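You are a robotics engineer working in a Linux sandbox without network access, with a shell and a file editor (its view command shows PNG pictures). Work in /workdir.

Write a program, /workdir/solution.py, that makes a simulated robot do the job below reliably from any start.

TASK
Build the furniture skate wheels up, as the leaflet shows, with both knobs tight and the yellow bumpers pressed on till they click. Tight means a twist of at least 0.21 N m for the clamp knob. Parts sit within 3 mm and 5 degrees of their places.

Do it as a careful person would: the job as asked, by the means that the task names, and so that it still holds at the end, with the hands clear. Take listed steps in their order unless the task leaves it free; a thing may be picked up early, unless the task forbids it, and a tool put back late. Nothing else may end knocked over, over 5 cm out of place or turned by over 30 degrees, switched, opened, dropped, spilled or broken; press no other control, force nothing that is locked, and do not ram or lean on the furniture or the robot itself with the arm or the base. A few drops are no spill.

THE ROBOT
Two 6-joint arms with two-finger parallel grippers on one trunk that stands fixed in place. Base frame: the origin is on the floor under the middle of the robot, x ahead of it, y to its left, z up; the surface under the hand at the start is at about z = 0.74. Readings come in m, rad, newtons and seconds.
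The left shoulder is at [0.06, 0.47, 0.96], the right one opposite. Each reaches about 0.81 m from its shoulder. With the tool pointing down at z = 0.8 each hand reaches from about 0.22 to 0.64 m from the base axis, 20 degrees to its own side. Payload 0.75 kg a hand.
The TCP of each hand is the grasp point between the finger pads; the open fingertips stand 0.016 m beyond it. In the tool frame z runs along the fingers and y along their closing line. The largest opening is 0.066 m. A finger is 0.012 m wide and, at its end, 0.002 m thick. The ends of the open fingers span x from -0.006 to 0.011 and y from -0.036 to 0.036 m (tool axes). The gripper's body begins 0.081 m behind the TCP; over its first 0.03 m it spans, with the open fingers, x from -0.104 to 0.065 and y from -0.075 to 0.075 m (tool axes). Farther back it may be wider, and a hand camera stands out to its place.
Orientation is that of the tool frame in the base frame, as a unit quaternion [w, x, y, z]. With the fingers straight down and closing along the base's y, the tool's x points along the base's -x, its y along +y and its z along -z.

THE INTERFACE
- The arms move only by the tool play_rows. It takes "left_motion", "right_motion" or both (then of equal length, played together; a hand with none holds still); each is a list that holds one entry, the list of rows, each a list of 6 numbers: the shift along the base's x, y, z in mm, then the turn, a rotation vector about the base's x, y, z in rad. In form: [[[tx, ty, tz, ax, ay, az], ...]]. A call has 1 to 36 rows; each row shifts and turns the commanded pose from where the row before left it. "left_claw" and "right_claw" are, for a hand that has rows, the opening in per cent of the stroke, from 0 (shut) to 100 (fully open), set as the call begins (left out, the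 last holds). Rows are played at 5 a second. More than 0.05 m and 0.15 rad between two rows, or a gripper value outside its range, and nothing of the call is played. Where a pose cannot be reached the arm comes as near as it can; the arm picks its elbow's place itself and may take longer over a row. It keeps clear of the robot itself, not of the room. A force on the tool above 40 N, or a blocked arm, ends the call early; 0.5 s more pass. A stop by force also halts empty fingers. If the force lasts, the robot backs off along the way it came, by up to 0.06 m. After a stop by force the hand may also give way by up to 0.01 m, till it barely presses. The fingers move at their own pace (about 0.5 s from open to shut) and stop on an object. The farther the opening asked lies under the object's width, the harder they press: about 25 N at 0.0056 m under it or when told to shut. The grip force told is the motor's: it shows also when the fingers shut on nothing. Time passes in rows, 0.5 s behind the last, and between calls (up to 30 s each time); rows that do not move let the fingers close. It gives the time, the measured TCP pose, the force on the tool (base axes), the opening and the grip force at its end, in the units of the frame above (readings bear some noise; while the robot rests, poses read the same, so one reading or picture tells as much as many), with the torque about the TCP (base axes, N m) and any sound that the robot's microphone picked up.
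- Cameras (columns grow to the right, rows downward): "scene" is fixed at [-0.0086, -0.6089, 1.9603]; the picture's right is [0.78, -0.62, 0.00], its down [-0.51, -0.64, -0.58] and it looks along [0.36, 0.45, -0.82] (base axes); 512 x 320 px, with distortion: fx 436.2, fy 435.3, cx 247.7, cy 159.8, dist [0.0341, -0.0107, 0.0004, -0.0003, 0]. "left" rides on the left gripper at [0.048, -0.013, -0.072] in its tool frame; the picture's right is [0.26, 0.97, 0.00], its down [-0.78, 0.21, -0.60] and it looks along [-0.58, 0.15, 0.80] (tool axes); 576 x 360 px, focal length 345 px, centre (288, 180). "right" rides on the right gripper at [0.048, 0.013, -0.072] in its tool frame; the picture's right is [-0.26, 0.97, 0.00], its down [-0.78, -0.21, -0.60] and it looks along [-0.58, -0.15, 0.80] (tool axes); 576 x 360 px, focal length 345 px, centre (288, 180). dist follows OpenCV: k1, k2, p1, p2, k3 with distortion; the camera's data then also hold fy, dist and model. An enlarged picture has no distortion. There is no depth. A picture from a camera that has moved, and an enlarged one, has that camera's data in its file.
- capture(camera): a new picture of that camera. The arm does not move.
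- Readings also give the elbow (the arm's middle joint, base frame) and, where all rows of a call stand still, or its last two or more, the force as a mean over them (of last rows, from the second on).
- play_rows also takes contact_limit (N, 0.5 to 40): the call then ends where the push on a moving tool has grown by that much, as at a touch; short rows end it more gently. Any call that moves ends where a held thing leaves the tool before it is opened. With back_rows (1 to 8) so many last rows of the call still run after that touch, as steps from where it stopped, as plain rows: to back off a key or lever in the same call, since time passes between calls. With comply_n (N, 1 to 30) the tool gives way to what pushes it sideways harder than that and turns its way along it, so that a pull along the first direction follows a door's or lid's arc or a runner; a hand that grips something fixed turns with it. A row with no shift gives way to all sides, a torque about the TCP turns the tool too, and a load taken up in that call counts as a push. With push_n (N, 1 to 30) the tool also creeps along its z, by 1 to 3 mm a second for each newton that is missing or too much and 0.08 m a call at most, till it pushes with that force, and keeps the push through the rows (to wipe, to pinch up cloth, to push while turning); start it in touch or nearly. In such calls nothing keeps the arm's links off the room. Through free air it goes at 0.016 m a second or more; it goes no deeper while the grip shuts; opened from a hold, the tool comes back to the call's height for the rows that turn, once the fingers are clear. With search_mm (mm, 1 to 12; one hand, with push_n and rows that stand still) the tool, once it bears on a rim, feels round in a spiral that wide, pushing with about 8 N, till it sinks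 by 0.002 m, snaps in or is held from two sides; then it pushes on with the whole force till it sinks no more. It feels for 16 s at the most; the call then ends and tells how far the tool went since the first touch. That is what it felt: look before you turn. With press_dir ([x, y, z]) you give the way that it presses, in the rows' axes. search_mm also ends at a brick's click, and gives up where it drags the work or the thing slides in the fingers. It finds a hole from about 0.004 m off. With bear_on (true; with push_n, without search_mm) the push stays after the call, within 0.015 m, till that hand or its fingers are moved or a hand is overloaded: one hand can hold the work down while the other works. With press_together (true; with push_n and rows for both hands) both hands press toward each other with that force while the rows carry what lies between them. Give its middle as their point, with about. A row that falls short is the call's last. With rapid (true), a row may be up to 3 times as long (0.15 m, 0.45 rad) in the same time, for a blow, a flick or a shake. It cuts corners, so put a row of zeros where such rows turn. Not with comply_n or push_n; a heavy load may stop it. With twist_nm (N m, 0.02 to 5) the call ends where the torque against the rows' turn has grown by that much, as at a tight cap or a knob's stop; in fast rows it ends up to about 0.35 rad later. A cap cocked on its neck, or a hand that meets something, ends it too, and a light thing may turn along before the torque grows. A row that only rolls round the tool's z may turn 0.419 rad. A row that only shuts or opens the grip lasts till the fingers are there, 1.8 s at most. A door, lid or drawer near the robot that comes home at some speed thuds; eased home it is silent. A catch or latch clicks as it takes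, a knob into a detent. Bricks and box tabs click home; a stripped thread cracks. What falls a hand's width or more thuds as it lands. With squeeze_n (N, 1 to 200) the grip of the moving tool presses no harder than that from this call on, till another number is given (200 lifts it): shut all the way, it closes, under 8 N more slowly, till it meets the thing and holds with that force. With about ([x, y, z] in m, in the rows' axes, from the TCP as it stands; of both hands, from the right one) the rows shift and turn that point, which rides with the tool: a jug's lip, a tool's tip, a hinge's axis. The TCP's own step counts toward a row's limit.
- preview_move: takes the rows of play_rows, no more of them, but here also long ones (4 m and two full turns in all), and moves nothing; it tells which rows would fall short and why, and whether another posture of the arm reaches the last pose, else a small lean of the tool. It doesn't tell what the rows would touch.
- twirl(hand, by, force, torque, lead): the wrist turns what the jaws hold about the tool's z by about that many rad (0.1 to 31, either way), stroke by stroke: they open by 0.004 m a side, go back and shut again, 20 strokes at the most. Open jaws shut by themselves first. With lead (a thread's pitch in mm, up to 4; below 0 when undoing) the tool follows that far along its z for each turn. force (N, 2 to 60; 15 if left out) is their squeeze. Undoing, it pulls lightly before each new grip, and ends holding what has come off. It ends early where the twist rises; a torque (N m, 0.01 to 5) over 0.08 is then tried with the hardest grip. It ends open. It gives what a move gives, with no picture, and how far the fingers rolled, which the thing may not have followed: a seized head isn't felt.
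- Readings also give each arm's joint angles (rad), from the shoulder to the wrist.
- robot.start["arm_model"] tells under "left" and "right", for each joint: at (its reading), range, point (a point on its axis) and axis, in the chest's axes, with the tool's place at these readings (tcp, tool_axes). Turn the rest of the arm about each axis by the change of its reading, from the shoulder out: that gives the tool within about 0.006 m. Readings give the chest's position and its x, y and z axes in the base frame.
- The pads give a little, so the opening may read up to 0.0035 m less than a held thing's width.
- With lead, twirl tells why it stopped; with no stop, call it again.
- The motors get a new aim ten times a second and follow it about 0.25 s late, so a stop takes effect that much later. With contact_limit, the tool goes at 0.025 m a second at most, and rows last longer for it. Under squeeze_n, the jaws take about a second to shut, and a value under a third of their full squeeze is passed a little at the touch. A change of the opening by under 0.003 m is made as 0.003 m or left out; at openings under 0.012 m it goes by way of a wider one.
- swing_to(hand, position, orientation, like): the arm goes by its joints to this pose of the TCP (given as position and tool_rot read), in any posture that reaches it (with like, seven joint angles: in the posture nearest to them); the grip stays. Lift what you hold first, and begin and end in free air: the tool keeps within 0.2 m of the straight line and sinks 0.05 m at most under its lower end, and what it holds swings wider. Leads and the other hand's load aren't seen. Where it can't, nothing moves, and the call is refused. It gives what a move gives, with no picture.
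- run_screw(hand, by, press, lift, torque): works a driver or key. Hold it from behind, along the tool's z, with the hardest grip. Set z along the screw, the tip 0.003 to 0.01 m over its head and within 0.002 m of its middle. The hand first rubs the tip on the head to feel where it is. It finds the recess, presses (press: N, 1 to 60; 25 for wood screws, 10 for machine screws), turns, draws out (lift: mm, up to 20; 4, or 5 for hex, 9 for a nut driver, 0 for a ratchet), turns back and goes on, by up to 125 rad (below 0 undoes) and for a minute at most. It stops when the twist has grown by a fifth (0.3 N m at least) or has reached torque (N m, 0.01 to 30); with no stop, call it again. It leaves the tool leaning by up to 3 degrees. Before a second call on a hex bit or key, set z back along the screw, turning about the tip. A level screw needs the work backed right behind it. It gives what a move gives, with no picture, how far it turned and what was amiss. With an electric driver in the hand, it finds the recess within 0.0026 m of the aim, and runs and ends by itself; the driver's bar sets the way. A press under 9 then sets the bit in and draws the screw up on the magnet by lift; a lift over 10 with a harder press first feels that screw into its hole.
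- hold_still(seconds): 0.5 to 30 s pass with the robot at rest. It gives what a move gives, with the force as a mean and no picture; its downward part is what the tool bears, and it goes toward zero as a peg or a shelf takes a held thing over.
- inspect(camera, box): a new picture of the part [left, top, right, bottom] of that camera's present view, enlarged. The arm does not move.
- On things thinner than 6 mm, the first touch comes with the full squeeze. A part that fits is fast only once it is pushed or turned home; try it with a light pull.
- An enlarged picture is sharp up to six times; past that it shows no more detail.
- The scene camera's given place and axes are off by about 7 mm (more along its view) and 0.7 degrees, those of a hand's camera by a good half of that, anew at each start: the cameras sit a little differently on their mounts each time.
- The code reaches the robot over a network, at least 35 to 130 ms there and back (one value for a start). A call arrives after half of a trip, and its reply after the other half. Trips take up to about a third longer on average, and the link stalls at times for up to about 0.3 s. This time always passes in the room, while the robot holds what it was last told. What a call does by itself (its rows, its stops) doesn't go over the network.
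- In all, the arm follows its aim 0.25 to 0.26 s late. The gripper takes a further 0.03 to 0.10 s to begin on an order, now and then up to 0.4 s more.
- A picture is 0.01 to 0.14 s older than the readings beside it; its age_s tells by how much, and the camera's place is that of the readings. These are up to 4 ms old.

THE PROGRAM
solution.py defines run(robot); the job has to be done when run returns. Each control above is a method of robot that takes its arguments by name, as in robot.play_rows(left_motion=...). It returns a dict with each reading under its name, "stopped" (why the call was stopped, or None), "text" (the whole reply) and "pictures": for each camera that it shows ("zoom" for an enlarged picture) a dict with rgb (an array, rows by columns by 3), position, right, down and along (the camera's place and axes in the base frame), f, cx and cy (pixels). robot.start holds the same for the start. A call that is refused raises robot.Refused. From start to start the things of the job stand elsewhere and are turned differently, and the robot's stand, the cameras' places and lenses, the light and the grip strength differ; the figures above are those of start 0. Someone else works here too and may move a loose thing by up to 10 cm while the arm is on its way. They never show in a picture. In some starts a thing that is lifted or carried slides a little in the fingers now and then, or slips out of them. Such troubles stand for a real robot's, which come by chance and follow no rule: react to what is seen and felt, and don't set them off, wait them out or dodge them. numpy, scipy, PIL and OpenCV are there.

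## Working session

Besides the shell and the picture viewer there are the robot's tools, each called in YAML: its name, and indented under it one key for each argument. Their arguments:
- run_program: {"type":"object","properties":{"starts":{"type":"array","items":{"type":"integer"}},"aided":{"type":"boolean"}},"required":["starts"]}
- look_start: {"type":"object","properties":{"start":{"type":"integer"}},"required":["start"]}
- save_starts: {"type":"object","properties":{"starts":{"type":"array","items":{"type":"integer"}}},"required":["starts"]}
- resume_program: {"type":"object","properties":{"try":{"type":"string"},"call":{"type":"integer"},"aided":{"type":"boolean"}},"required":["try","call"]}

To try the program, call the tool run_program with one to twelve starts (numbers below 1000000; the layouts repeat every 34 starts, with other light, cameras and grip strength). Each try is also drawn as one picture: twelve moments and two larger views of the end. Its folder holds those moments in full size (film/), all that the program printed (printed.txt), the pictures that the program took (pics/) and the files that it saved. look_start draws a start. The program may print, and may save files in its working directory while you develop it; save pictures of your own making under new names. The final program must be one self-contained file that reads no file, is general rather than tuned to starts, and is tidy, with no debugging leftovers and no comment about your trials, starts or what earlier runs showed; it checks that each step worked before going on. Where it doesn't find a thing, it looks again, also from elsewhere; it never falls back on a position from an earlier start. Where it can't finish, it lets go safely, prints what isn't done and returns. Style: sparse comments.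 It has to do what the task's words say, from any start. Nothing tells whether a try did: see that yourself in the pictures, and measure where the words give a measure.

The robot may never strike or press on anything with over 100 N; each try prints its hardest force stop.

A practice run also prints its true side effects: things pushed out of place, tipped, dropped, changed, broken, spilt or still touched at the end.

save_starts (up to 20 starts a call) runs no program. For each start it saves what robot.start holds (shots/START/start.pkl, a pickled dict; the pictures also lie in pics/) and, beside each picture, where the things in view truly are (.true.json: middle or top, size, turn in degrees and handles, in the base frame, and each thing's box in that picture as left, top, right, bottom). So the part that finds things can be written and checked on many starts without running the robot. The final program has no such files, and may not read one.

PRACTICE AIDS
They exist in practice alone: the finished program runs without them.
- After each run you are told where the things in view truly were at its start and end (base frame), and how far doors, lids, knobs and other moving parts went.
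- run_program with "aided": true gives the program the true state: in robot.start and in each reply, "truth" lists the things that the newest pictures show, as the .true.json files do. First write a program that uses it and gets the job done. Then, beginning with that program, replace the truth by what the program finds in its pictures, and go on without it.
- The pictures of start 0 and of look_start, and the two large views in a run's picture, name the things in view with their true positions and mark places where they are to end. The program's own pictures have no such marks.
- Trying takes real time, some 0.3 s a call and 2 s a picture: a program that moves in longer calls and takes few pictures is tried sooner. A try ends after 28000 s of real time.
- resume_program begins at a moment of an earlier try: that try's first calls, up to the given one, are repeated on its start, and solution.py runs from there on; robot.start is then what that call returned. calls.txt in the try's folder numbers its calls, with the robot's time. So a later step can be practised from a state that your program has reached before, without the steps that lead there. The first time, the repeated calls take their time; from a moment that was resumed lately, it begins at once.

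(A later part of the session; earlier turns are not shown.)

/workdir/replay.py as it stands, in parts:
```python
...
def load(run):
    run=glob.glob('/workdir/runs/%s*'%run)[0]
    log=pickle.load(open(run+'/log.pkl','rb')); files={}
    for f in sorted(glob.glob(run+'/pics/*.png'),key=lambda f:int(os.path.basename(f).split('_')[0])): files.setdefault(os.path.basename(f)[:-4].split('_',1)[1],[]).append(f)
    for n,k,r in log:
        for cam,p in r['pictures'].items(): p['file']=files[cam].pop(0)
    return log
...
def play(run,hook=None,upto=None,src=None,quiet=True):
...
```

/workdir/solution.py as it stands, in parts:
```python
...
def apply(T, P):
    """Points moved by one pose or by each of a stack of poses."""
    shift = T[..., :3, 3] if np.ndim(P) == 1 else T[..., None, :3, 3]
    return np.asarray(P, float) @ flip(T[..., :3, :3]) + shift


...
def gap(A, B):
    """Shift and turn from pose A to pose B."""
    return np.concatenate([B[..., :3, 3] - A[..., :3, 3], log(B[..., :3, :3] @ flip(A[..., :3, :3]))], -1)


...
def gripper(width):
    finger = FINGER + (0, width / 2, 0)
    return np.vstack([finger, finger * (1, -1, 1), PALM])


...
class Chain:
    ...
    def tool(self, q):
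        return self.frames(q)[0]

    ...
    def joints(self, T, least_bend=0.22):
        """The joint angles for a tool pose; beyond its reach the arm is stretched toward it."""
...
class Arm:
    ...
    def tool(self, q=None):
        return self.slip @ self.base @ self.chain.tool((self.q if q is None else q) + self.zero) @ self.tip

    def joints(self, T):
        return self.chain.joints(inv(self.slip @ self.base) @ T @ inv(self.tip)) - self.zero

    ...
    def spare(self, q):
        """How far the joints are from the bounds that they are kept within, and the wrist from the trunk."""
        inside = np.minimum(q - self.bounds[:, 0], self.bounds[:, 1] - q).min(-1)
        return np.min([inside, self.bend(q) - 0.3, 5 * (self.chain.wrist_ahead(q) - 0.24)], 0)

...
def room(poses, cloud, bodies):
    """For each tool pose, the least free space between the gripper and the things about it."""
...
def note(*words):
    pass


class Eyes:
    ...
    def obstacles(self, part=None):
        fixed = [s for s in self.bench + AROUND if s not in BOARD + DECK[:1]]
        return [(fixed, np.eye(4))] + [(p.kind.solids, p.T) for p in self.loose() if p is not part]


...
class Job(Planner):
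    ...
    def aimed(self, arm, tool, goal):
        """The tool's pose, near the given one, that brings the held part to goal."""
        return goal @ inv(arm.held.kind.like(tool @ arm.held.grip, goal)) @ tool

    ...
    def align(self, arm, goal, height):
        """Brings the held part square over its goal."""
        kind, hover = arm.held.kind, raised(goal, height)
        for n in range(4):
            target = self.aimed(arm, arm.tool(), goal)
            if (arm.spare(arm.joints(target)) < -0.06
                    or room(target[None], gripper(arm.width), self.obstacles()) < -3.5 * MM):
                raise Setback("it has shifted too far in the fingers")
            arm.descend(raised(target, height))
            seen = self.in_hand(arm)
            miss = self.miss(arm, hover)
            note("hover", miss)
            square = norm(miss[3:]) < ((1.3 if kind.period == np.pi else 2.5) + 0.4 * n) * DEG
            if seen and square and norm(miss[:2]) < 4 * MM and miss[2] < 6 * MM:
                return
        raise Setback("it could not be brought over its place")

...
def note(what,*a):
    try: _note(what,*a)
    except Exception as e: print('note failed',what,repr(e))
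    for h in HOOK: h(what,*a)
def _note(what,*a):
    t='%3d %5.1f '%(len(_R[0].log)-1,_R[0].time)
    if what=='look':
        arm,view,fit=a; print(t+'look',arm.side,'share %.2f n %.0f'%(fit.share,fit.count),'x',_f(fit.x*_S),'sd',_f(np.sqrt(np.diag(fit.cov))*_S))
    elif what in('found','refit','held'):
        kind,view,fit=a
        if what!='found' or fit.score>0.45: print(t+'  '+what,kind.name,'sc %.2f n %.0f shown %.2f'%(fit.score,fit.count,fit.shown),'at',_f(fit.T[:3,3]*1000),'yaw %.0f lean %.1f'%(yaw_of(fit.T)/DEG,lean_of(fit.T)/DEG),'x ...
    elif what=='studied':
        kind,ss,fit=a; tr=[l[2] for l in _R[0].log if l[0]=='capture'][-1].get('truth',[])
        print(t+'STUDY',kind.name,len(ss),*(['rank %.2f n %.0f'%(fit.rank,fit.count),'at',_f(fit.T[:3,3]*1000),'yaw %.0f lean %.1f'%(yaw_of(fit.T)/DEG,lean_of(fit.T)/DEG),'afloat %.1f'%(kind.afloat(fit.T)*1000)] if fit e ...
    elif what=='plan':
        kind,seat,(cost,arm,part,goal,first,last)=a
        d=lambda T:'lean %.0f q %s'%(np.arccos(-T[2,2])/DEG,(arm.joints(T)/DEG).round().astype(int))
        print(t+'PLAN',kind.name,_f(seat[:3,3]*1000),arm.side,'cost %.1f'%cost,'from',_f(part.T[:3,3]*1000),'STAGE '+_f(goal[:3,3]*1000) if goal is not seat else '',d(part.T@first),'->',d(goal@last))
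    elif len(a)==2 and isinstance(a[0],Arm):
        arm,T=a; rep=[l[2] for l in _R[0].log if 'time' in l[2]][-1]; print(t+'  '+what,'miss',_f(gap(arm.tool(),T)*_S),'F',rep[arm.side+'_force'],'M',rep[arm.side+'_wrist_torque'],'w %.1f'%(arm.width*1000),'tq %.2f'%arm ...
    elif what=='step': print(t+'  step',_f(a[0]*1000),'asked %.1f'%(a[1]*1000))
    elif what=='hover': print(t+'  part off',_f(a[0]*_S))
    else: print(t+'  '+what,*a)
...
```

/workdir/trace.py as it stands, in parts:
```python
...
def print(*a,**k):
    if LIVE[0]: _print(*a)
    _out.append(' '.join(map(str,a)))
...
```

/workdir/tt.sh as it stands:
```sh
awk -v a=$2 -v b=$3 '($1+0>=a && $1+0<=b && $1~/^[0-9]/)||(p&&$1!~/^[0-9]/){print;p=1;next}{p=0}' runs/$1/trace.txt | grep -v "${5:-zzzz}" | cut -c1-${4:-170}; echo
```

View /workdir/runs/023_start122/film.png

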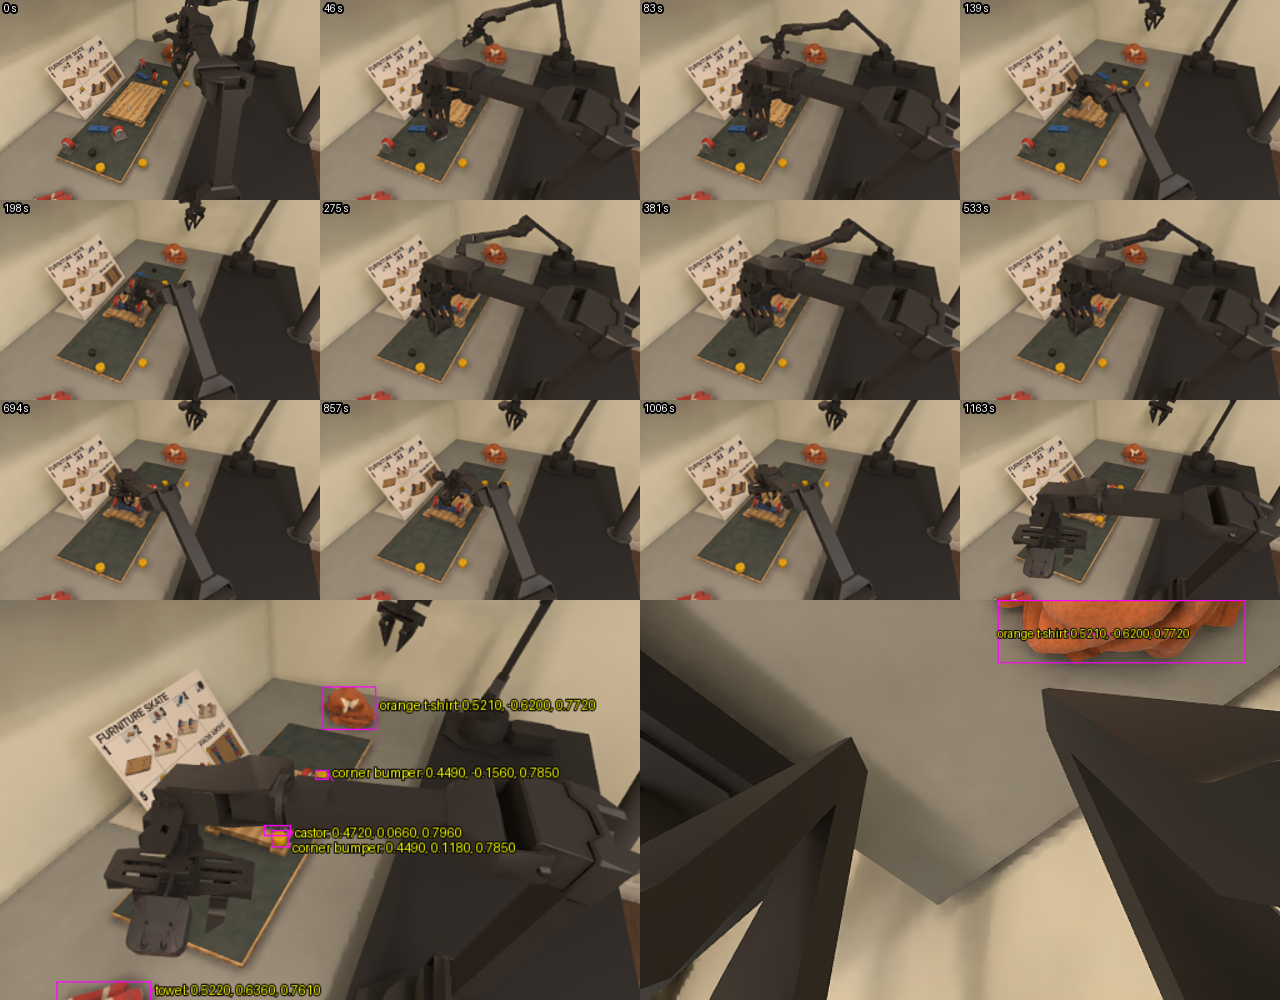

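```bash
cd /workdir && grep "force on the tool" runs/02[2-3]_*/trace.txt | cut -c1-170; grep -n "^[a-z]" runs/023_*/trace.txt | cut -c1-150; sh tt.sh 023_start94 940 975 170
```

```text
runs/022_start68/trace.txt:432 ! stopped in row 3 (left hand): the force on the tool passed its limit a []
runs/022_start88/trace.txt:805 ! stopped in row 9 (left hand): the force on the tool passed its limit a []
runs/022_start96/trace.txt:914 ! stopped in row 5 (left hand): the force on the tool passed its limit a []
runs/022_start97/trace.txt:808 ! stopped in row 5 (right hand): the force on the tool passed its limit  ['heard: snap']
runs/022_start99/trace.txt:201 ! stopped in row 3 (right hand): the force on the tool passed its limit  []
runs/022_start99/trace.txt:253 ! stopped in row 5 (right hand): the force on the tool passed its limit  []
runs/023_start84/trace.txt:963 ! stopped in row 6 (right hand): the force on the tool passed its limit  ['heard: snap']
runs/023_start91/trace.txt:687 ! stopped in row 5 (left hand): the force on the tool passed its limit a ['heard: snap']
runs/023_start94/trace.txt:964 ! stopped in row 3 (right hand): the force on the tool passed its limit  []
runs/023_start73/trace.txt:104:keeper bar: stopped in row 2 (left hand): the held thing left the tool; the commanded pose is now the measured one
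runs/023_start84/trace.txt:144:keeper bar: it has shifted too far in the fingers
runs/023_start89/trace.txt:114:keeper bar: it has shifted too far in the fingers
runs/023_start89/trace.txt:149:keeper bar: it has shifted too far in the fingers
runs/023_start90/trace.txt:48:castor: the fingers did not close on it
runs/023_start92/trace.txt:45:castor: the fingers did not close on it
runs/023_start94/trace.txt:173:keeper bar: it has shifted too far in the fingers
runs/023_start94/trace.txt:187:keeper bar: it has shifted too far in the fingers
runs/023_start95/trace.txt:119:keeper bar: it has shifted too far in the fingers
942 1538.4 look left share 0.96 n 268 x [-1.0 0.1 1.1 0.2 -0.5 -0.2] sd [0.2 0.2 0.4 0.2 0.1 0.1]
942 1538.4   refit bumper sc 0.91 n 60 shown 1.00 at [-86.8 137.3 -0.5] yaw -28 lean 0.7 x [-1.3 1.6 -0.5 -0.2 0.6 1.3]
942 1538.4 PLAN bumper [87.0 -137.0 0.0] right cost 2.1 from [-148.1 -382.1 -21.0]  lean 45 q [ 5 53 74 23 94 28] -> lean 45 q [ 27  63  48  27  31 142]
945 1544.8 look right share 0.98 n 50 x [0.2 -0.9 0.1 -0.1 -0.0 0.1] sd [0.8 0.6 1.4 0.5 0.5 0.2]
945 1544.8   refit bumper sc 1.00 n 72 shown 1.00 at [-148.2 -382.5 -21.8] yaw -0 lean 0.6 x [-0.1 -0.2 -0.8 -0.5 -0.1 0.4]
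945 1544.8   face 0.9241337669809386 0.9988331
950 1550.5   eased miss [2.2 -0.7 3.9 -0.7 -0.0 -0.5] F [4.4, -0.1, 4.8] M [0.1, 0.24, 0.2] w 52.2 tq 0.16
951 1552.0   width 0.031
954 1557.8 look right share 0.81 n 215 x [-0.8 -0.6 -0.5 0.1 -0.1 0.4] sd [0.2 0.2 0.2 0.2 0.1 0.1]
954 1557.8   held bumper sc 0.82 n 58 shown 0.89 at [83.7 -137.8 43.9] yaw -106 lean 2.6 x [-0.3 -0.4 1.1 0.5 -1.1 -0.7]
957 1561.6 look right share 0.70 n 183 x [-0.6 -0.3 1.1 -0.2 0.2 0.3] sd [0.1 0.1 0.3 0.2 0.1 0.1]
957 1561.6   held bumper sc 0.75 n 53 shown 0.94 at [86.4 -139.2 18.6] yaw -105 lean 0.6 x [0.1 -0.1 0.3 -0.0 -1.0 0.3]
957 1561.6   part off [0.6 2.2 5.9 -0.1 0.6 -0.0]
958 1563.1   step [0.8 2.0 -9.0] asked 11.6
959 1564.2   step [0.1 1.0 -7.0] asked 7.6
960 1565.2   step [-0.4 0.9 -4.0] asked 3.6
961 1566.2   step [-0.6 0.5 -3.2] asked -0.4
962 1567.2   step [-0.7 0.2 -2.1] asked -2.6
963 1569.0   press 12 
964 ! stopped in row 3 (right hand): the force on the tool passed its limit  []
968 1575.9 look right share 0.84 n 326 x [0.1 -0.1 -0.4 0.2 0.2 0.4] sd [0.1 0.2 0.2 0.2 0.1 0.1]
968 1575.9   refit bumper sc 0.99 n 70 shown 1.00 at [86.4 -137.2 1.4] yaw -104 lean 1.1 x [-2.4 -1.0 1.0 -0.4 0.4 1.8]
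970 1577.6 look right share 0.75 n 251 x [-0.1 0.6 -0.1 -0.0 0.0 0.1] sd [0.1 0.3 0.3 0.1 0.1 0.1]
975 1584.1   eased miss [-1.8 -0.5 -4.6 -1.0 0.1 -0.5] F [-10.9, -5.3, 10.5] M [0.09, -0.24, -0.16] w 0.0 tq -0.09
```

```bash
cd /workdir && sh tt.sh 023_start94 975 985 170; python3 - <<'E'
import pickle
for run,a,b in (('023_start94',962,980),('023_start84',959,965),('023_start91',683,689)):
    log=pickle.load(open('runs/%s/log.pkl'%run,'rb'))
    for n in range(a,b):
        name,k,r=log[n]
        if name!='play_rows': continue
        s='left' if 'left_motion' in k else 'right'
        print(run[-2:],n,k.get('push_n'),r[s+'_position'],r[s+'_force'],r.get('heard'),(r['stopped'] or '')[:200])
E
sh tt.sh 023_start84 95 160 190 look | head -60
```

```text
975 1584.1   eased miss [-1.8 -0.5 -4.6 -1.0 0.1 -0.5] F [-10.9, -5.3, 10.5] M [0.09, -0.24, -0.16] w 0.0 tq -0.09
976 1585.9   press 12 
977 1587.7   press 18 
978 !  ['heard: snap']
978 1589.5   press 24 snap
982 1595.0 look right share 0.78 n 320 x [0.3 0.0 -0.3 0.2 0.0 0.2] sd [0.2 0.1 0.2 0.1 0.1 0.1]
982 1595.0   refit bumper sc 0.97 n 69 shown 1.00 at [86.7 -137.2 0.7] yaw -103 lean 1.6 x [0.2 -0.1 -0.7 0.2 -0.4 0.7]
982 1595.0 PLAN bumper [-87.0 -137.0 0.0] right cost 0.3 from [-189.3 -221.0 -35.2]  lean 15 q [ 36  30 111  13  27 146] -> lean 15 q [ 37  46  71   7  51 152]
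984 1598.3 look right share 1.00 n 12 x [-0.5 -0.0 -0.1 -0.0 0.1 0.0] sd [0.6 1.5 1.4 0.5 0.5 0.4]
984 1598.3   refit bumper sc 1.00 n 66 shown 1.00 at [-189.3 -220.8 -34.9] yaw -4 lean 0.4 x [0.1 0.2 0.3 -0.3 0.4 -1.8]
984 1598.3   face 0.9896099614064131 0.9977064

94 962 None [0.6678, -0.1095, 0.7881] [-14.1, -8.0, 9.2] None 
94 963 12 [0.6685, -0.1088, 0.7833] [-27.4, -14.3, 16.8] None 
94 964 18 [0.6685, -0.1087, 0.7835] [-11.2, -5.1, 4.2] None stopped in row 3 (right hand): the force on the tool passed its limit at 40 N (the readings are from after the stop); the commanded pose is now the measured one
94 965 2 [0.6689, -0.1084, 0.7834] [-22.9, -12.1, 10.8] None 
94 966 None [0.6691, -0.1098, 0.7837] [-9.6, -4.6, 1.5] None 
94 967 None [0.6536, -0.125, 0.8302] [17.7, 8.8, -7.4] None 
94 969 None [0.6655, -0.1104, 0.8382] [-8.8, -3.1, 4.0] None 
94 971 None [0.6631, -0.1092, 0.8142] [-1.1, -1.1, 3.6] None 
94 972 None [0.6631, -0.1104, 0.8078] [0.9, 0.2, 3.7] None 
94 973 None [0.6639, -0.1126, 0.8049] [-10.6, -4.1, 6.8] None 
94 974 None [0.6635, -0.1117, 0.8046] [-12.1, -4.8, 9.0] None 
94 975 None [0.6636, -0.1107, 0.8047] [-10.9, -5.3, 10.5] None 
94 976 12 [0.6649, -0.1093, 0.8043] [-5.0, -3.7, 13.3] None 
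94 977 18 [0.6687, -0.1077, 0.8036] [-4.9, -2.1, 18.2] None 
94 978 24 [0.6734, -0.1055, 0.8032] [-9.8, -4.9, 26.4] snap 
94 979 2 [0.6684, -0.108, 0.8034] [8.7, 3.9, 8.4] None 
84 959 None [0.6573, -0.1007, 0.7972] [-14.6, -7.7, 9.5] None 
84 960 None [0.6566, -0.1006, 0.7902] [-9.1, -4.2, 6.7] None 
84 961 12 [0.6577, -0.1002, 0.789] [-18.9, -10.5, 15.4] None 
84 962 18 [0.6591, -0.099, 0.7874] [-22.6, -12.0, 18.1] None 
84 963 24 [0.6603, -0.0971, 0.7834] [-6.6, -2.2, 3.0] snap stopped in row 6 (right hand): the force on the tool passed its limit at 40 N (the readings are from after the stop); the commanded pose is now the measured one
84 964 2 [0.6609, -0.0968, 0.7835] [-18.8, -11.1, 11.9] None 
91 683 None [0.6121, 0.0187, 0.7975] [-3.8, 3.8, 4.3] None 
91 684 None [0.6125, 0.0187, 0.7941] [-14.0, 10.8, 8.7] None 
91 685 12 [0.6134, 0.0182, 0.793] [-20.9, 15.7, 16.0] None 
91 686 18 [0.6156, 0.0158, 0.7905] [-18.1, 13.9, 17.4] None 
91 687 24 [0.6168, 0.0149, 0.7891] [-8.9, 7.2, 4.6] snap stopped in row 5 (left hand): the force on the tool passed its limit at 40 N (the readings are from after the stop); the commanded pose is now the measured one
91 688 2 [0.6172, 0.0149, 0.7889] [-4.0, 4.7, 10.0] None 
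 95 136.4   step [0.1 0.7 -0.4] asked -2.6
 98 139.4   refit castor sc 0.99 n 199 shown 1.00 at [63.4 84.2 0.5] yaw -0 lean 0.4 x [-0.3 0.1 0.1 -0.3 0.3 -0.0]
 98 139.4 PLAN castor [-64.0 85.0 0.0] left cost 1.1 from [132.6 379.4 -20.7]  lean 25 q [-7 57 52  7 45 98] -> lean 15 q [-40  45  69   7  52 131]
100 142.7   refit castor sc 0.97 n 184 shown 1.00 at [133.1 379.8 -21.6] yaw 65 lean 0.5 x [0.3 0.7 -0.8 -0.5 -0.5 -0.2]
100 142.7   found keeper bar sc 0.95 n 133 shown 1.00 at [94.7 267.1 -22.2] yaw 104 lean 1.5 x [-0.2 -0.9 -1.0 -0.6 1.4 -1.5]
103 146.9   eased miss [-0.5 0.6 0.9 0.0 0.2 0.0] F [-4.1, -0.1, 3.0] M [-0.09, -0.06, 0.02] w 65.7 tq 0.04
104 148.4   width 0.0487
107 153.2   held castor sc 0.88 n 173 shown 1.00 at [-63.4 87.0 48.2] yaw -0 lean 1.3 x [0.3 -0.0 -0.7 0.2 0.6 -0.1]
109 155.7   held castor sc 0.92 n 182 shown 1.00 at [-63.1 86.8 21.7] yaw 0 lean 0.1 x [-0.0 -0.0 -0.1 0.2 -0.2 0.1]
109 155.7   part off [-0.9 -1.8 -1.7 0.1 -0.1 -0.1]
110 156.9   step [-1.0 -1.8 -17.4] asked 17.7
111 157.9   step [0.5 0.3 -11.5] asked 13.7
112 159.0   step [1.3 -0.5 -7.3] asked 9.7
113 160.0   step [0.7 -1.2 -3.1] asked 5.7
114 161.0   step [0.4 -0.3 -0.2] asked 1.7
117 164.0   refit castor sc 0.89 n 165 shown 1.00 at [-64.0 85.2 -0.2] yaw -0 lean 0.6 x [0.2 -0.2 -0.2 0.2 -0.6 0.1]
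117 164.0 PLAN keeper bar [0.0 85.0 3.0] left cost 2.1 from [94.7 267.4 -21.0]  lean 30 q [  -5   66   39  -35   63 -101] -> lean 30 q [-39  50  66  23  40 121]
120 173.8   refit keeper bar sc 1.00 n 157 shown 1.00 at [95.9 267.3 -21.8] yaw 104 lean 0.3 x [1.2 -0.1 -0.8 0.2 0.4 -0.1]
123 177.7   eased miss [-0.3 -0.1 1.7 -0.3 0.5 -0.4] F [-20.0, 0.8, 3.9] M [-0.02, -0.15, 0.09] w 49.7 tq 0.04
124 179.2   width 0.0312
128 190.2   held keeper bar sc 0.91 n 138 shown 0.86 at [2.2 88.4 60.9] yaw 180 lean 2.1 x [0.4 0.0 -0.4 1.0 -0.4 -0.0]
131 193.5   held keeper bar sc 0.92 n 138 shown 0.85 at [-0.7 83.0 43.7] yaw 180 lean 0.1 x [-0.0 0.0 0.0 0.1 -0.1 0.0]
131 193.5   part off [0.7 2.0 -5.2 -0.1 0.1 0.3]
132 194.7   step [0.6 0.3 -33.3] asked 33.7
133 195.7   step [0.2 0.2 -29.2] asked 29.7
134 196.8   step [-0.2 -0.2 -25.1] asked 25.7
135 197.8   step [-0.5 -0.4 -22.1] asked 21.7
136 198.8   step [-0.6 -0.5 -18.3] asked 17.7
137 199.8   step [-0.7 -0.3 -14.1] asked 13.7
138 200.8   step [-0.5 -0.1 -7.5] asked 6.7
139 201.8   step [-0.4 -0.5 -0.9] asked -0.3
140 202.8   step [-0.7 -0.4 -0.9] asked -2.6
143 205.8   refit keeper bar sc 0.93 n 135 shown 0.97 at [0.9 85.2 2.0] yaw -180 lean 0.9 x [0.3 -0.0 2.2 -0.9 -0.0 0.5]
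143 205.8 PLAN keeper bar [0.0 -85.0 3.0] right cost 2.2 from [130.9 -329.1 -21.0]  lean 35 q [  19   58   59  -21   28 -159] -> lean 35 q [  48   63   44  -38   52 -119]
146 213.0   refit keeper bar sc 1.00 n 139 shown 0.77 at [130.4 -328.8 -19.9] yaw 6 lean 0.1 x [-0.5 0.4 1.2 0.2 0.5 0.0]
148 215.6   eased miss [0.9 -0.6 -0.5 -0.4 -0.4 -0.0] F [-12.0, -4.4, 4.6] M [-0.06, 0.25, -0.15] w 49.7 tq -0.12
149 216.6   width 0.0312
152 220.9   held keeper bar sc 0.80 n 120 shown 0.85 at [3.4 -85.1 65.7] yaw 0 lean 1.3 x [1.2 0.1 -0.7 0.3 -0.2 0.1]
keeper bar: it has shifted too far in the fingers
155 225.0   held keeper bar sc 0.89 n 134 shown 0.85 at [-20.9 -222.6 21.3] yaw -31 lean 1.0 x [-0.2 0.0 0.4 -0.2 0.6 0.1]
157 228.4   step [2.1 -0.0 -4.0] asked 5.1
158 229.4   step [-1.1 -0.7 -1.3] asked 1.1
159 230.4   step [-1.0 -0.8 0.0] asked -2.6
```

```bash
cd /workdir && grep -h "^[a-z].*:" runs/02[0-3]_*/trace.txt | cut -c1-70 | sort | uniq -c | sort -rn | head -30; grep -c "shifted too far" runs/02[0-3]_*/trace.txt | grep -v ":0"; cat replay.py
```

```text
     18 clamp knob: it is tight, but not down on its bar
      9 keeper bar: it has shifted too far in the fingers
      4 castor: the fingers did not close on it
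      4 castor: it is no longer where it was
      3 castor: it lies otherwise than it seemed
      3 bumper: it lies otherwise than it seemed
      2 clamp knob: it does not come tight
      2 castor: stopped in row 4 (right hand): the held thing left the tool; t
      2 bumper: the left arm did not get where it was sent
      1 keeper bar: the fingers did not close on it
      1 keeper bar: stopped in row 6 (left hand): the held thing left the tool
      1 keeper bar: stopped in row 2 (left hand): the held thing left the tool
      1 keeper bar: it is no longer where it was
      1 clamp knob: the left arm did not get where it was sent
      1 clamp knob: stopped in row 4 (right hand): the force on the tool passe
      1 clamp knob: it is not where it was put
      1 clamp knob: it does not go onto its pins
      1 castor: stopped in row 1 (right hand): the held thing left the tool; t
      1 bumper: the fingers did not close on it
runs/020_start55/trace.txt:2
runs/021_start62/trace.txt:1
runs/023_start84/trace.txt:1
runs/023_start89/trace.txt:2
runs/023_start94/trace.txt:2
runs/023_start95/trace.txt:1
"""Feeds a run's logged replies back to the program (the run's own copy, or the present one)."""
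import pickle,glob,os,sys,cv2,numpy as np,types,io,contextlib
class End(BaseException): pass
def load(run):
    run=glob.glob('/workdir/runs/%s*'%run)[0]
    log=pickle.load(open(run+'/log.pkl','rb')); files={}
    for f in sorted(glob.glob(run+'/pics/*.png'),key=lambda f:int(os.path.basename(f).split('_')[0])): files.setdefault(os.path.basename(f)[:-4].split('_',1)[1],[]).append(f)
    for n,k,r in log:
        for cam,p in r['pictures'].items(): p['file']=files[cam].pop(0)
    return log
def filled(r): return dict(r,pictures={c:dict(p,rgb=cv2.imread(p['file'])[:,:,::-1].copy()) for c,p in r['pictures'].items()})
class Replay:
    replay=True
    class Refused(Exception): pass
    def __init__(s,log,upto=None): s.log=log; s.i=0; s.upto=upto or len(log); s.start=filled(log[0][2])
    def __getattr__(s,name):
        def call(**k):
            s.i+=1
            if s.i>=min(len(s.log),s.upto+1): raise End
            if s.log[s.i][0]!=name: print('DIVERGED at',s.i,file=sys.stderr); raise End
            return filled(s.log[s.i][2])
        return call
def play(run,hook=None,upto=None,src=None,quiet=True):
    src=src or glob.glob('/workdir/runs/%s*/solution.py'%run)[0]
    m=types.ModuleType('m'); exec(compile(open(src).read(),src,'exec'),m.__dict__)
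    if hook: m.HOOK.append(lambda what,*a:hook(m,len(m._R[0].log)-1,what,*a))
    try:
        with contextlib.redirect_stdout(io.StringIO() if quiet else sys.stdout): m.run(Replay(load(run),upto))
    except End: pass
    return m
```

```bash
cd /workdir && for r in 84 89 94 95; do grep -E "PLAN keeper|shifted|held keeper|width 0.03" runs/023_start$r/trace.txt | awk '/PLAN keeper/{p=1} p' | head -24 | cut -c1-200; echo; done
```

```text
117 164.0 PLAN keeper bar [0.0 85.0 3.0] left cost 2.1 from [94.7 267.4 -21.0]  lean 30 q [  -5   66   39  -35   63 -101] -> lean 30 q [-39  50  66  23  40 121]
124 179.2   width 0.0312
128 190.2   held keeper bar sc 0.91 n 138 shown 0.86 at [2.2 88.4 60.9] yaw 180 lean 2.1 x [0.4 0.0 -0.4 1.0 -0.4 -0.0]
131 193.5   held keeper bar sc 0.92 n 138 shown 0.85 at [-0.7 83.0 43.7] yaw 180 lean 0.1 x [-0.0 0.0 0.0 0.1 -0.1 0.0]
143 205.8 PLAN keeper bar [0.0 -85.0 3.0] right cost 2.2 from [130.9 -329.1 -21.0]  lean 35 q [  19   58   59  -21   28 -159] -> lean 35 q [  48   63   44  -38   52 -119]
149 216.6   width 0.0312
152 220.9   held keeper bar sc 0.80 n 120 shown 0.85 at [3.4 -85.1 65.7] yaw 0 lean 1.3 x [1.2 0.1 -0.7 0.3 -0.2 0.1]
keeper bar: it has shifted too far in the fingers
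155 225.0   held keeper bar sc 0.89 n 134 shown 0.85 at [-20.9 -222.6 21.3] yaw -31 lean 1.0 x [-0.2 0.0 0.4 -0.2 0.6 0.1]
162 233.2 PLAN keeper bar [0.0 -85.0 3.0] right cost 3.6 from [-18.9 -219.0 -20.5]  lean 31 q [ 41  53  68 -41  53 -91] -> lean 30 q [  47   65   37  -30   58 -127]
167 238.9   width 0.0312
170 242.5   held keeper bar sc 0.88 n 131 shown 0.80 at [1.5 -85.5 57.8] yaw -0 lean 0.9 x [0.9 0.1 -0.7 -0.8 -0.1 0.0]
173 246.0   held keeper bar sc 0.89 n 132 shown 0.80 at [1.2 -86.0 39.7] yaw -0 lean 0.5 x [0.1 -0.0 0.1 -0.1 0.1 0.0]
181 253.6   held keeper bar sc 0.86 n 128 shown 0.80 at [1.9 -81.2 49.1] yaw 0 lean 1.0 x [-0.1 -0.0 0.1 -0.6 -0.2 -0.0]
184 257.3   held keeper bar sc 0.93 n 187 shown 0.80 at [0.8 -83.4 38.8] yaw -0 lean 0.8 x [0.0 0.0 -0.1 0.1 -0.0 0.0]
898 1364.0   width 0.0314
921 1393.6   width 0.0311
945 1427.5   width 0.0309
974 1465.5   width 0.0308

107 159.3 PLAN keeper bar [0.0 85.0 3.0] left cost 3.5 from [123.1 256.0 -21.2]  lean 35 q [-23  62  50  19  35 151] -> lean 35 q [-45  60  50  33  49 119]
115 173.0   width 0.0314
118 177.2   held keeper bar sc 0.96 n 141 shown 0.82 at [2.2 82.6 59.9] yaw -0 lean 1.5 x [0.9 0.2 -1.8 -0.5 1.5 -0.5]
keeper bar: it has shifted too far in the fingers
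121 182.2   held keeper bar sc 0.94 n 139 shown 0.82 at [-57.7 343.0 31.4] yaw 73 lean 1.4 x [-0.3 -0.3 0.7 1.6 1.3 0.5]
128 190.5 PLAN keeper bar [0.0 85.0 3.0] left cost 3.0 from [-60.3 339.3 -20.5]  lean 30 q [-31  46  82  35  63  61] -> lean 30 q [-44  62  43  26  55 127]
134 197.6   width 0.0314
137 202.2   held keeper bar sc 0.97 n 144 shown 0.82 at [1.3 84.9 56.7] yaw -0 lean 1.7 x [-0.1 -0.3 -2.1 -1.7 0.4 -0.4]
140 205.7   held keeper bar sc 0.94 n 139 shown 0.82 at [1.6 87.4 38.7] yaw 0 lean 0.5 x [-0.0 -0.0 0.0 0.4 -0.1 0.1]
151 216.7 PLAN keeper bar [0.0 -85.0 3.0] right cost 2.9 from [83.1 -438.0 -20.9]  lean 30 q [ 12  65  42 -34  72 -87] -> lean 30 q [  42   55   57  -29   48 -123]
158 228.9   width 0.0314
161 233.7   held keeper bar sc 0.99 n 138 shown 0.76 at [3.9 -84.9 60.1] yaw -178 lean 2.5 x [1.4 -0.2 -2.4 -0.7 2.0 1.0]
keeper bar: it has shifted too far in the fingers
164 238.5   held keeper bar sc 0.96 n 134 shown 0.73 at [-63.3 -223.9 23.7] yaw 117 lean 1.6 x [-0.3 0.1 0.8 0.2 0.8 0.1]
170 245.8 PLAN keeper bar [0.0 -85.0 3.0] right cost 2.6 from [-58.8 -219.8 -22.2]  lean 25 q [ 37  51  69 -29  68 -67] -> lean 25 q [  41   57   51  -22   54 -130]
176 253.2   width 0.0314
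179 257.6   held keeper bar sc 0.96 n 135 shown 0.76 at [1.8 -82.8 60.2] yaw -180 lean 1.1 x [0.6 0.1 -1.1 0.1 -0.4 -0.1]
182 261.0   held keeper bar sc 0.94 n 179 shown 0.74 at [0.8 -86.5 38.1] yaw -180 lean 1.5 x [-0.1 -0.2 0.5 -1.6 0.5 0.1]
185 264.8   held keeper bar sc 0.98 n 185 shown 0.74 at [0.4 -86.4 40.0] yaw 180 lean 0.2 x [-0.0 -0.0 0.0 0.1 0.2 0.1]
888 1416.6   width 0.031
913 1448.1   width 0.0304
939 1482.2   width 0.031
964 1517.5   width 0.0314

134 207.1 PLAN keeper bar [0.0 85.0 3.0] left cost 0.8 from [-25.8 383.2 -21.3]  lean 25 q [-16  53  65  23  76  56] -> lean 25 q [-40  56  54  20  53 134]
139 215.3   width 0.0312
142 220.8   held keeper bar sc 0.98 n 143 shown 0.78 at [1.4 86.5 58.1] yaw 0 lean 1.4 x [-0.6 -0.0 -0.2 0.0 0.1 0.2]
145 224.3   held keeper bar sc 0.95 n 140 shown 0.78 at [-1.4 86.5 39.8] yaw 1 lean 0.3 x [-0.0 0.0 0.0 0.1 -0.0 0.0]
157 236.8 PLAN keeper bar [0.0 -85.0 3.0] right cost 5.0 from [90.1 -380.1 -21.1]  lean 31 q [  3  60  52  31  56 107] -> lean 30 q [  45   67   33  -25   62 -127]
164 253.5   width 0.0312
168 264.9   held keeper bar sc 0.95 n 130 shown 0.74 at [-0.8 -88.5 55.3] yaw 0 lean 2.7 x [0.6 0.3 -0.2 0.6 1.5 -0.5]
keeper bar: it has shifted too far in the fingers
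171 269.8   held keeper bar sc 0.91 n 124 shown 0.74 at [-61.0 -219.3 30.1] yaw -59 lean 1.9 x [0.0 -0.2 0.3 0.2 -0.2 0.1]
177 277.7 PLAN keeper bar [0.0 -85.0 3.0] right cost 4.1 from [-59.5 -219.3 -21.2]  lean 35 q [ 44  60  54 -36  79 -66] -> lean 35 q [  46   63   42  -32   54 -120]
184 286.1   width 0.0312
187 290.5   held keeper bar sc 0.87 n 121 shown 0.73 at [1.9 -86.5 61.0] yaw 0 lean 1.4 x [-0.1 -0.1 -1.3 -1.3 -0.0 0.2]
keeper bar: it has shifted too far in the fingers
190 295.2   held keeper bar sc 0.88 n 122 shown 0.74 at [-61.7 -218.6 23.2] yaw -60 lean 1.2 x [0.0 0.0 0.1 0.9 -0.7 0.1]
197 303.9 PLAN keeper bar [0.0 -85.0 3.0] right cost 6.3 from [-59.0 -219.7 -21.2]  lean 30 q [20 58 57 30 76 68] -> lean 30 q [  45   67   33  -24   62 -127]
204 316.6   width 0.0312
207 325.9   held keeper bar sc 0.93 n 129 shown 0.75 at [-1.7 -89.1 54.3] yaw 180 lean 1.6 x [-0.5 0.0 -1.1 0.3 0.4 -0.2]
210 329.7   held keeper bar sc 0.91 n 127 shown 0.75 at [1.2 -83.0 42.6] yaw 179 lean 0.7 x [-0.0 -0.0 -0.0 -0.0 -0.1 0.0]
656 1069.6   width 0.0302
893 1477.3   width 0.0312
920 1511.1   width 0.0312
951 1552.0   width 0.031
987 1601.9   width 0.0308

106 161.2 PLAN keeper bar [0.0 85.0 3.0] left cost 2.5 from [143.7 341.0 -21.8]  lean 35 q [-18  64  45  25  43 143] -> lean 35 q [-45  60  49  33  50 123]
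111 168.5   width 0.0312
114 172.9   held keeper bar sc 0.80 n 111 shown 0.73 at [1.5 86.7 61.2] yaw 0 lean 1.2 x [1.1 -0.0 0.3 0.0 0.0 0.2]
keeper bar: it has shifted too far in the fingers
117 178.0   held keeper bar sc 0.88 n 122 shown 0.72 at [-19.7 339.1 28.1] yaw 74 lean 1.6 x [-0.0 0.1 -0.0 0.1 1.1 -0.1]
124 186.2 PLAN keeper bar [0.0 85.0 3.0] left cost 3.0 from [-18.7 340.4 -21.3]  lean 30 q [-28  54  65  32  71  70] -> lean 30 q [-44  63  42  25  56 130]
129 191.4   width 0.0312
132 196.0   held keeper bar sc 0.81 n 110 shown 0.72 at [0.2 84.3 60.2] yaw -1 lean 2.1 x [-0.2 -0.0 0.1 0.7 -0.1 -0.0]
135 199.1   held keeper bar sc 0.83 n 113 shown 0.72 at [1.4 88.2 39.4] yaw 1 lean 0.2 x [0.1 0.0 0.0 0.2 0.1 -0.0]
148 211.9 PLAN keeper bar [0.0 -85.0 3.0] right cost 0.7 from [-2.9 -447.0 -21.8]  lean 16 q [  6  55  59 -14  76 -56] -> lean 30 q [  42   54   59  -27   46 -125]
155 224.0   width 0.0319
158 229.8   held keeper bar sc 0.84 n 158 shown 0.74 at [3.0 -88.1 58.6] yaw -179 lean 4.2 x [-0.6 -0.2 -2.5 -1.7 -0.6 0.2]
161 233.1   held keeper bar sc 0.83 n 160 shown 0.76 at [-0.7 -85.9 37.7] yaw -180 lean 0.9 x [0.1 0.2 -0.5 -0.1 1.1 0.4]
414 675.8   width 0.0301
883 1344.3   width 0.0317
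907 1374.8   width 0.0317
931 1408.5   width 0.0317
955 1438.3   width 0.0317
```

```bash
cd /workdir && cat > t10.py <<'E'
import sys,re,glob,numpy as np,replay
run,upto=sys.argv[1],int(sys.argv[2])
src=open(glob.glob('runs/%s*/solution.py'%run)[0]).read()
src=src.replace('''            target = self.aimed(arm, arm.tool(), goal)
            if (arm.spare''','''            target = self.aimed(arm, arm.tool(), goal)
            note('chk',self,arm,target,goal)
            if (arm.spare''').replace("    t='%3d %5.1f '","    if what=='chk': return\n    t='%3d %5.1f '")
open('v/tmp_%s.py'%run,'w').write(src)
def hook(m,n,what,*a):
    if what=='plan':
        kind,seat,(cost,arm,part,goal,first,last)=a; hook.last=goal@last
    if what=='chk' and a[1].held.kind is m.BARS:
        job,arm,T,goal=a; cl=m.gripper(arm.width); ob=job.obstacles()
        r=[m.room(T[None],cl[k:k+1],ob)[0] for k in range(len(cl))]; k=np.argmin(r)
        print(n,'spare %.3f room %.1f'%(arm.spare(arm.joints(T)),r[k]*1000),'pt',(cl[k]*1000).round(),'at',(m.apply(T,cl[k])*1000).round(),'planned room %.1f / %.1f'%(m.room(hook.last[None],cl,ob)[0]*1000,m.room(hook.last[None],m.gripper(0.042),ob)[0]*1000),'dev',(m.gap(hook.last,T)*m._S).round(1),file=sys.stderr)
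replay.play(run,hook,upto,'v/tmp_%s.py'%run)
E
(python3 t10.py 023_start84 190; python3 t10.py 023_start94 215) 2>&1 | head -30 & (python3 t10.py 023_start89 190; python3 t10.py 023_start95 165) > v/b.txt 2>&1; wait; cat v/b.txt | head -30
```

```text
128 spare 0.302 room -1.7 pt [-25. -22. -52.] at [-55. 107.  51.] planned room -1.3 / 2.6 dev [-0.1  0.1 -1.2 -0.5  0.6  0.3]
152 spare 0.082 room -4.0 pt [-25. -22. -52.] at [-60. -63.  49.] planned room -4.8 / -0.1 dev [-1.1 -0.1  1.4  0.2  0.5 -0. ]
170 spare 0.043 room -1.9 pt [-25. -22. -52.] at [-56. -64.  53.] planned room -1.3 / 2.6 dev [-0.7 -0.3  0.2  1.  -0.   0.1]
181 spare 0.047 room -2.2 pt [-25. -22. -52.] at [-56. -64.  53.] planned room -1.3 / 2.6 dev [-0.7 -0.3  0.1  1.7  0.1  0.2]
142 spare 0.213 room 3.9 pt [-25.  22. -52.] at [-51.  63.  58.] planned room 3.1 / 5.6 dev [ 0.5  0.1  0.9 -0.3  0.1  0.1]
168 spare 0.003 room -3.6 pt [-25. -22. -52.] at [-57. -63.  49.] planned room -1.3 / 2.6 dev [-0.7  0.1 -1.3 -1.  -1.5  0.6]
187 spare 0.094 room -6.6 pt [-25. -22. -52.] at [-59. -65.  46.] planned room -4.8 / -0.1 dev [-0.  -0.2 -1.1  1.2 -0.3  0.9]
207 spare -0.024 room -2.8 pt [-25.  22. -52.] at [ -56. -106.   51.] planned room -1.3 / 2.6 dev [ 0.2  0.1 -0.9 -0.6 -0.5 -0.6]
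118 spare 0.138 room -5.5 pt [-25. -22. -52.] at [-62. 106.  47.] planned room -4.7 / -0.1 dev [-2.3 -0.   0.4  0.8 -0.8  0.6]
137 spare 0.077 room -1.7 pt [-25. -22. -52.] at [-56. 106.  53.] planned room -1.3 / 2.6 dev [ 0.  -0.   0.1  1.7 -0.6 -0.3]
161 spare 0.239 room -4.3 pt [-25. -22. -52.] at [-59. -63.  49.] planned room -1.3 / 2.6 dev [-2.1 -0.2 -1.9  0.8 -2.3 -0.2]
179 spare 0.174 room 3.4 pt [-25. -22. -52.] at [-51. -64.  58.] planned room 3.1 / 5.6 dev [ 0.5 -0.2 -0.1  0.6  0.7  0.3]
182 spare 0.187 room 2.4 pt [-25. -22. -52.] at [-51. -65.  57.] planned room 3.1 / 5.6 dev [ 0.5 -0.4 -0.7  2.1  0.2  0.3]
114 spare 0.141 room -5.4 pt [-25.  22. -52.] at [-58.  64.  47.] planned room -4.8 / -0.1 dev [ 0.9  0.1  0.2 -0.4 -0.5 -0.4]
132 spare 0.100 room -2.0 pt [-25.  22. -52.] at [-55.  64.  52.] planned room -1.3 / 2.6 dev [ 0.2  0.2 -0.7 -1.1  0.3 -0.3]
158 spare 0.255 room -0.6 pt [-25. -22. -52.] at [-54. -65.  54.] planned room -1.2 / 2.6 dev [ 1.7 -0.3  0.4  2.   0.5  0.2]
```

```bash
cd /workdir && for r in 90 92; do grep -B12 -A12 "did not close" runs/023_start$r/trace.txt | cut -c1-180; echo; done
```

```text
 31  57.3   step [-0.2 0.1 -8.1] asked 7.5
 32  58.2   step [-0.3 0.1 -5.6] asked 3.5
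 33  59.2   step [-0.3 0.1 -1.2] asked -0.5
 34  60.2   step [-1.0 -0.3 -0.8] asked -2.6
 37  63.1 look right share 0.79 n 294 x [0.1 0.1 0.3 0.1 0.0 0.2] sd [0.3 0.2 0.2 0.1 0.1 0.0]
 37  63.1   refit castor sc 0.96 n 167 shown 1.00 at [64.3 -84.2 0.1] yaw 0 lean 0.4 x [-0.6 0.2 -0.7 0.6 0.2 0.2]
 37  63.1 PLAN castor [-64.0 -85.0 0.0] right cost 0.6 from [-15.1 -235.2 -20.3]  lean 25 q [  33   43   81  -25   36 -132] -> lean 25 q [  49   53   57  -24   55 -122]
 39  65.4 look right share 0.89 n 189 x [-0.8 -1.0 1.2 0.1 -0.4 -0.2] sd [0.6 0.4 0.3 0.2 0.2 0.1]
 39  65.4   refit castor sc 0.95 n 207 shown 1.00 at [-15.3 -234.7 -20.6] yaw 0 lean 0.5 x [0.2 0.7 0.4 -0.4 0.3 0.2]
 39  65.4   found bumper sc 1.00 n 55 shown 1.00 at [-132.9 -235.8 -21.1] yaw 2 lean 0.3 x [-0.4 0.1 -0.1 -0.2 -0.3 1.5]
 43  70.2   eased miss [-0.4 0.2 0.8 -0.1 0.0 -0.0] F [-6.1, -5.2, 2.6] M [0.2, -0.07, 0.04] w 65.5 tq -0.01
 44  71.4   width 0.0
castor: the fingers did not close on it
 49  77.2 look right share 0.86 n 397 x [0.5 0.2 0.7 -0.0 0.1 -0.0] sd [0.5 0.4 0.2 0.1 0.1 0.1]
 49  77.2   found castor sc 0.95 n 111 shown 1.00 at [36.7 -218.5 -20.4] yaw -179 lean 0.5 x [-1.4 -0.7 0.6 -0.5 -0.2 16.3]
 49  77.2   found keeper bar sc 0.46 n 34 shown 0.62 at [58.4 -350.5 -21.1] yaw 28 lean 0.5 x [-1.2 2.3 0.1 -0.4 -0.3 -17.0]
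 49  77.2   found bumper sc 1.00 n 36 shown 1.00 at [-133.3 -236.2 -21.0] yaw 1 lean 0.2 x [-0.1 -0.0 0.0 -0.2 0.0 0.6]
 51  79.4 look right share 0.94 n 372 x [1.3 -0.8 -0.9 0.4 0.3 0.3] sd [0.4 0.5 0.7 0.2 0.1 0.1]
 53  82.0 look right share 0.89 n 240 x [0.6 0.6 1.0 -0.0 0.0 -0.3] sd [0.3 0.2 0.6 0.1 0.1 0.1]
 55  88.3 look right share 0.81 n 272 x [0.8 -1.3 -0.4 0.3 -0.4 -0.0] sd [0.4 0.5 0.4 0.1 0.1 0.1]
 55  88.3 STUDY castor 3 rank 0.93 n 380 at [36.6 -218.4 -20.3] yaw 1 lean 0.5 afloat 0.3 []
 55  88.3 PLAN castor [-64.0 -85.0 0.0] right cost 1.4 from [36.6 -218.4 -20.3]  lean 30 q [  32   51   67  -27   38 -134] -> lean 30 q [  50   51   62  -31   50 -115]
 57  97.5 look right share 0.80 n 190 x [0.0 -0.6 0.7 0.3 -0.0 0.1] sd [0.6 0.5 0.7 0.4 0.3 0.1]
 57  97.5   refit castor sc 0.91 n 207 shown 1.00 at [36.5 -218.2 -20.4] yaw 1 lean 0.6 x [0.0 0.4 0.6 -0.6 -0.0 0.2]
 60 101.1   eased miss [-1.0 -0.5 -0.0 -0.6 0.3 0.2] F [-9.9, -6.2, 2.4] M [0.13, -0.2, 0.07] w 65.9 tq 0.03

 21  47.5   found castor sc 0.56 n 38 shown 1.00 at [135.7 -265.0 4.9] yaw 28 lean 105.9 x [1.0 -1.2 0.0 3.2 -4.2 6.6]
 21  47.5   found keeper bar sc 0.76 n 80 shown 1.00 at [43.6 -347.7 -21.4] yaw 16 lean 1.3 x [-0.2 -0.2 -0.2 1.3 0.0 -13.6]
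 21  47.5   found clamp knob sc 0.60 n 19 shown 0.81 at [-121.5 -264.0 -3.5] yaw 14 lean 93.9 x [-3.6 1.6 0.1 -0.4 1.8 -6.2]
 21  47.5   found clamp knob sc 0.48 n 19 shown 0.95 at [19.8 -278.6 -4.2] yaw -87 lean 91.5 x [2.2 3.7 0.2 -0.5 0.1 -6.9]
 21  47.5   found clamp knob sc 0.81 n 37 shown 1.00 at [58.6 -416.0 -21.0] yaw 11 lean 0.2 x [1.0 0.3 0.0 -0.1 -0.2 10.6]
 21  47.5   found bumper sc 1.00 n 32 shown 1.00 at [-52.1 -335.2 -20.9] yaw 1 lean 0.0 x [-0.5 -0.1 0.1 -0.0 -0.0 0.8]
 21  47.5 PLAN castor [64.0 -85.0 0.0] right cost 0.7 from [28.2 -275.0 -20.7]  lean 25 q [ 23  52  62 -23  77 -57] -> lean 25 q [  36   50   63  -19   47 -135]
 23  52.7 look right share 0.93 n 98 x [-0.7 -0.2 -0.6 0.2 -0.2 -0.0] sd [1.5 1.6 1.2 0.4 0.4 0.3]
 23  52.7   refit castor sc 0.62 n 115 shown 1.00 at [26.3 -271.2 -20.0] yaw 86 lean 9.1 x [-7.2 3.9 0.3 -0.1 -8.9 -0.1]
 23  52.7   found castor sc 0.94 n 208 shown 1.00 at [20.8 -270.9 -20.9] yaw 86 lean 0.3 x [0.9 0.4 0.1 0.3 0.2 26.2]
 27  57.9   eased miss [0.2 0.9 2.3 -0.2 0.4 -0.2] F [-3.7, -2.2, 3.6] M [-0.13, 0.11, -0.02] w 66.0 tq 0.00
 28  59.1   width 0.0
castor: the fingers did not close on it
 33  66.7 look right share 0.93 n 290 x [0.1 0.1 0.2 -0.1 -0.1 0.0] sd [0.8 0.6 0.2 0.1 0.2 0.1]
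 33  66.7   found castor sc 0.94 n 105 shown 1.00 at [-54.7 -235.3 -20.8] yaw 88 lean 0.3 x [0.2 -0.9 0.2 -0.0 0.3 -16.5]
 33  66.7   found clamp knob sc 0.53 n 24 shown 1.00 at [-44.9 -253.1 -21.1] yaw 59 lean 0.3 x [1.7 -2.7 -0.1 0.2 -0.1 13.5]
 33  66.7   found clamp knob sc 0.81 n 49 shown 1.00 at [59.0 -416.0 -20.9] yaw 11 lean 0.8 x [2.2 1.7 0.1 -0.3 -0.7 -3.6]
 33  66.7   found bumper sc 1.00 n 33 shown 1.00 at [-117.1 -249.2 -20.9] yaw -0 lean 0.1 x [0.3 -0.0 0.1 -0.1 -0.0 -0.1]
 33  66.7   found bumper sc 0.61 n 21 shown 1.00 at [-49.7 -339.5 -3.3] yaw 93 lean 90.0 x [-0.0 -1.0 0.3 0.1 -0.1 -6.7]
 35  70.2 look right share 0.89 n 176 x [0.5 -0.1 -0.3 0.1 -0.0 -0.0] sd [0.8 0.5 0.3 0.1 0.2 0.1]
 37  73.2 look right share 0.89 n 329 x [0.4 0.2 0.2 0.1 -0.0 0.0] sd [0.4 0.3 0.3 0.1 0.1 0.1]
 39  78.2 look right share 0.84 n 199 x [-0.0 -0.6 -0.2 0.1 -0.0 -0.4] sd [0.2 0.5 0.7 0.1 0.1 0.1]
 39  78.2 STUDY castor 3 rank 0.94 n 401 at [-54.4 -235.3 -20.3] yaw 88 lean 0.2 afloat 0.6 []
 39  78.2 PLAN castor [64.0 -85.0 0.0] right cost 1.3 from [-54.4 -235.3 -20.3]  lean 20 q [ 30  39  86 -19  65 -50] -> lean 20 q [  34   52   56  -14   54 -140]
 41  86.9 look right share 0.91 n 156 x [0.1 0.3 -0.2 -0.1 -0.1 0.1] sd [0.7 0.6 0.6 0.3 0.3 0.2]
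```

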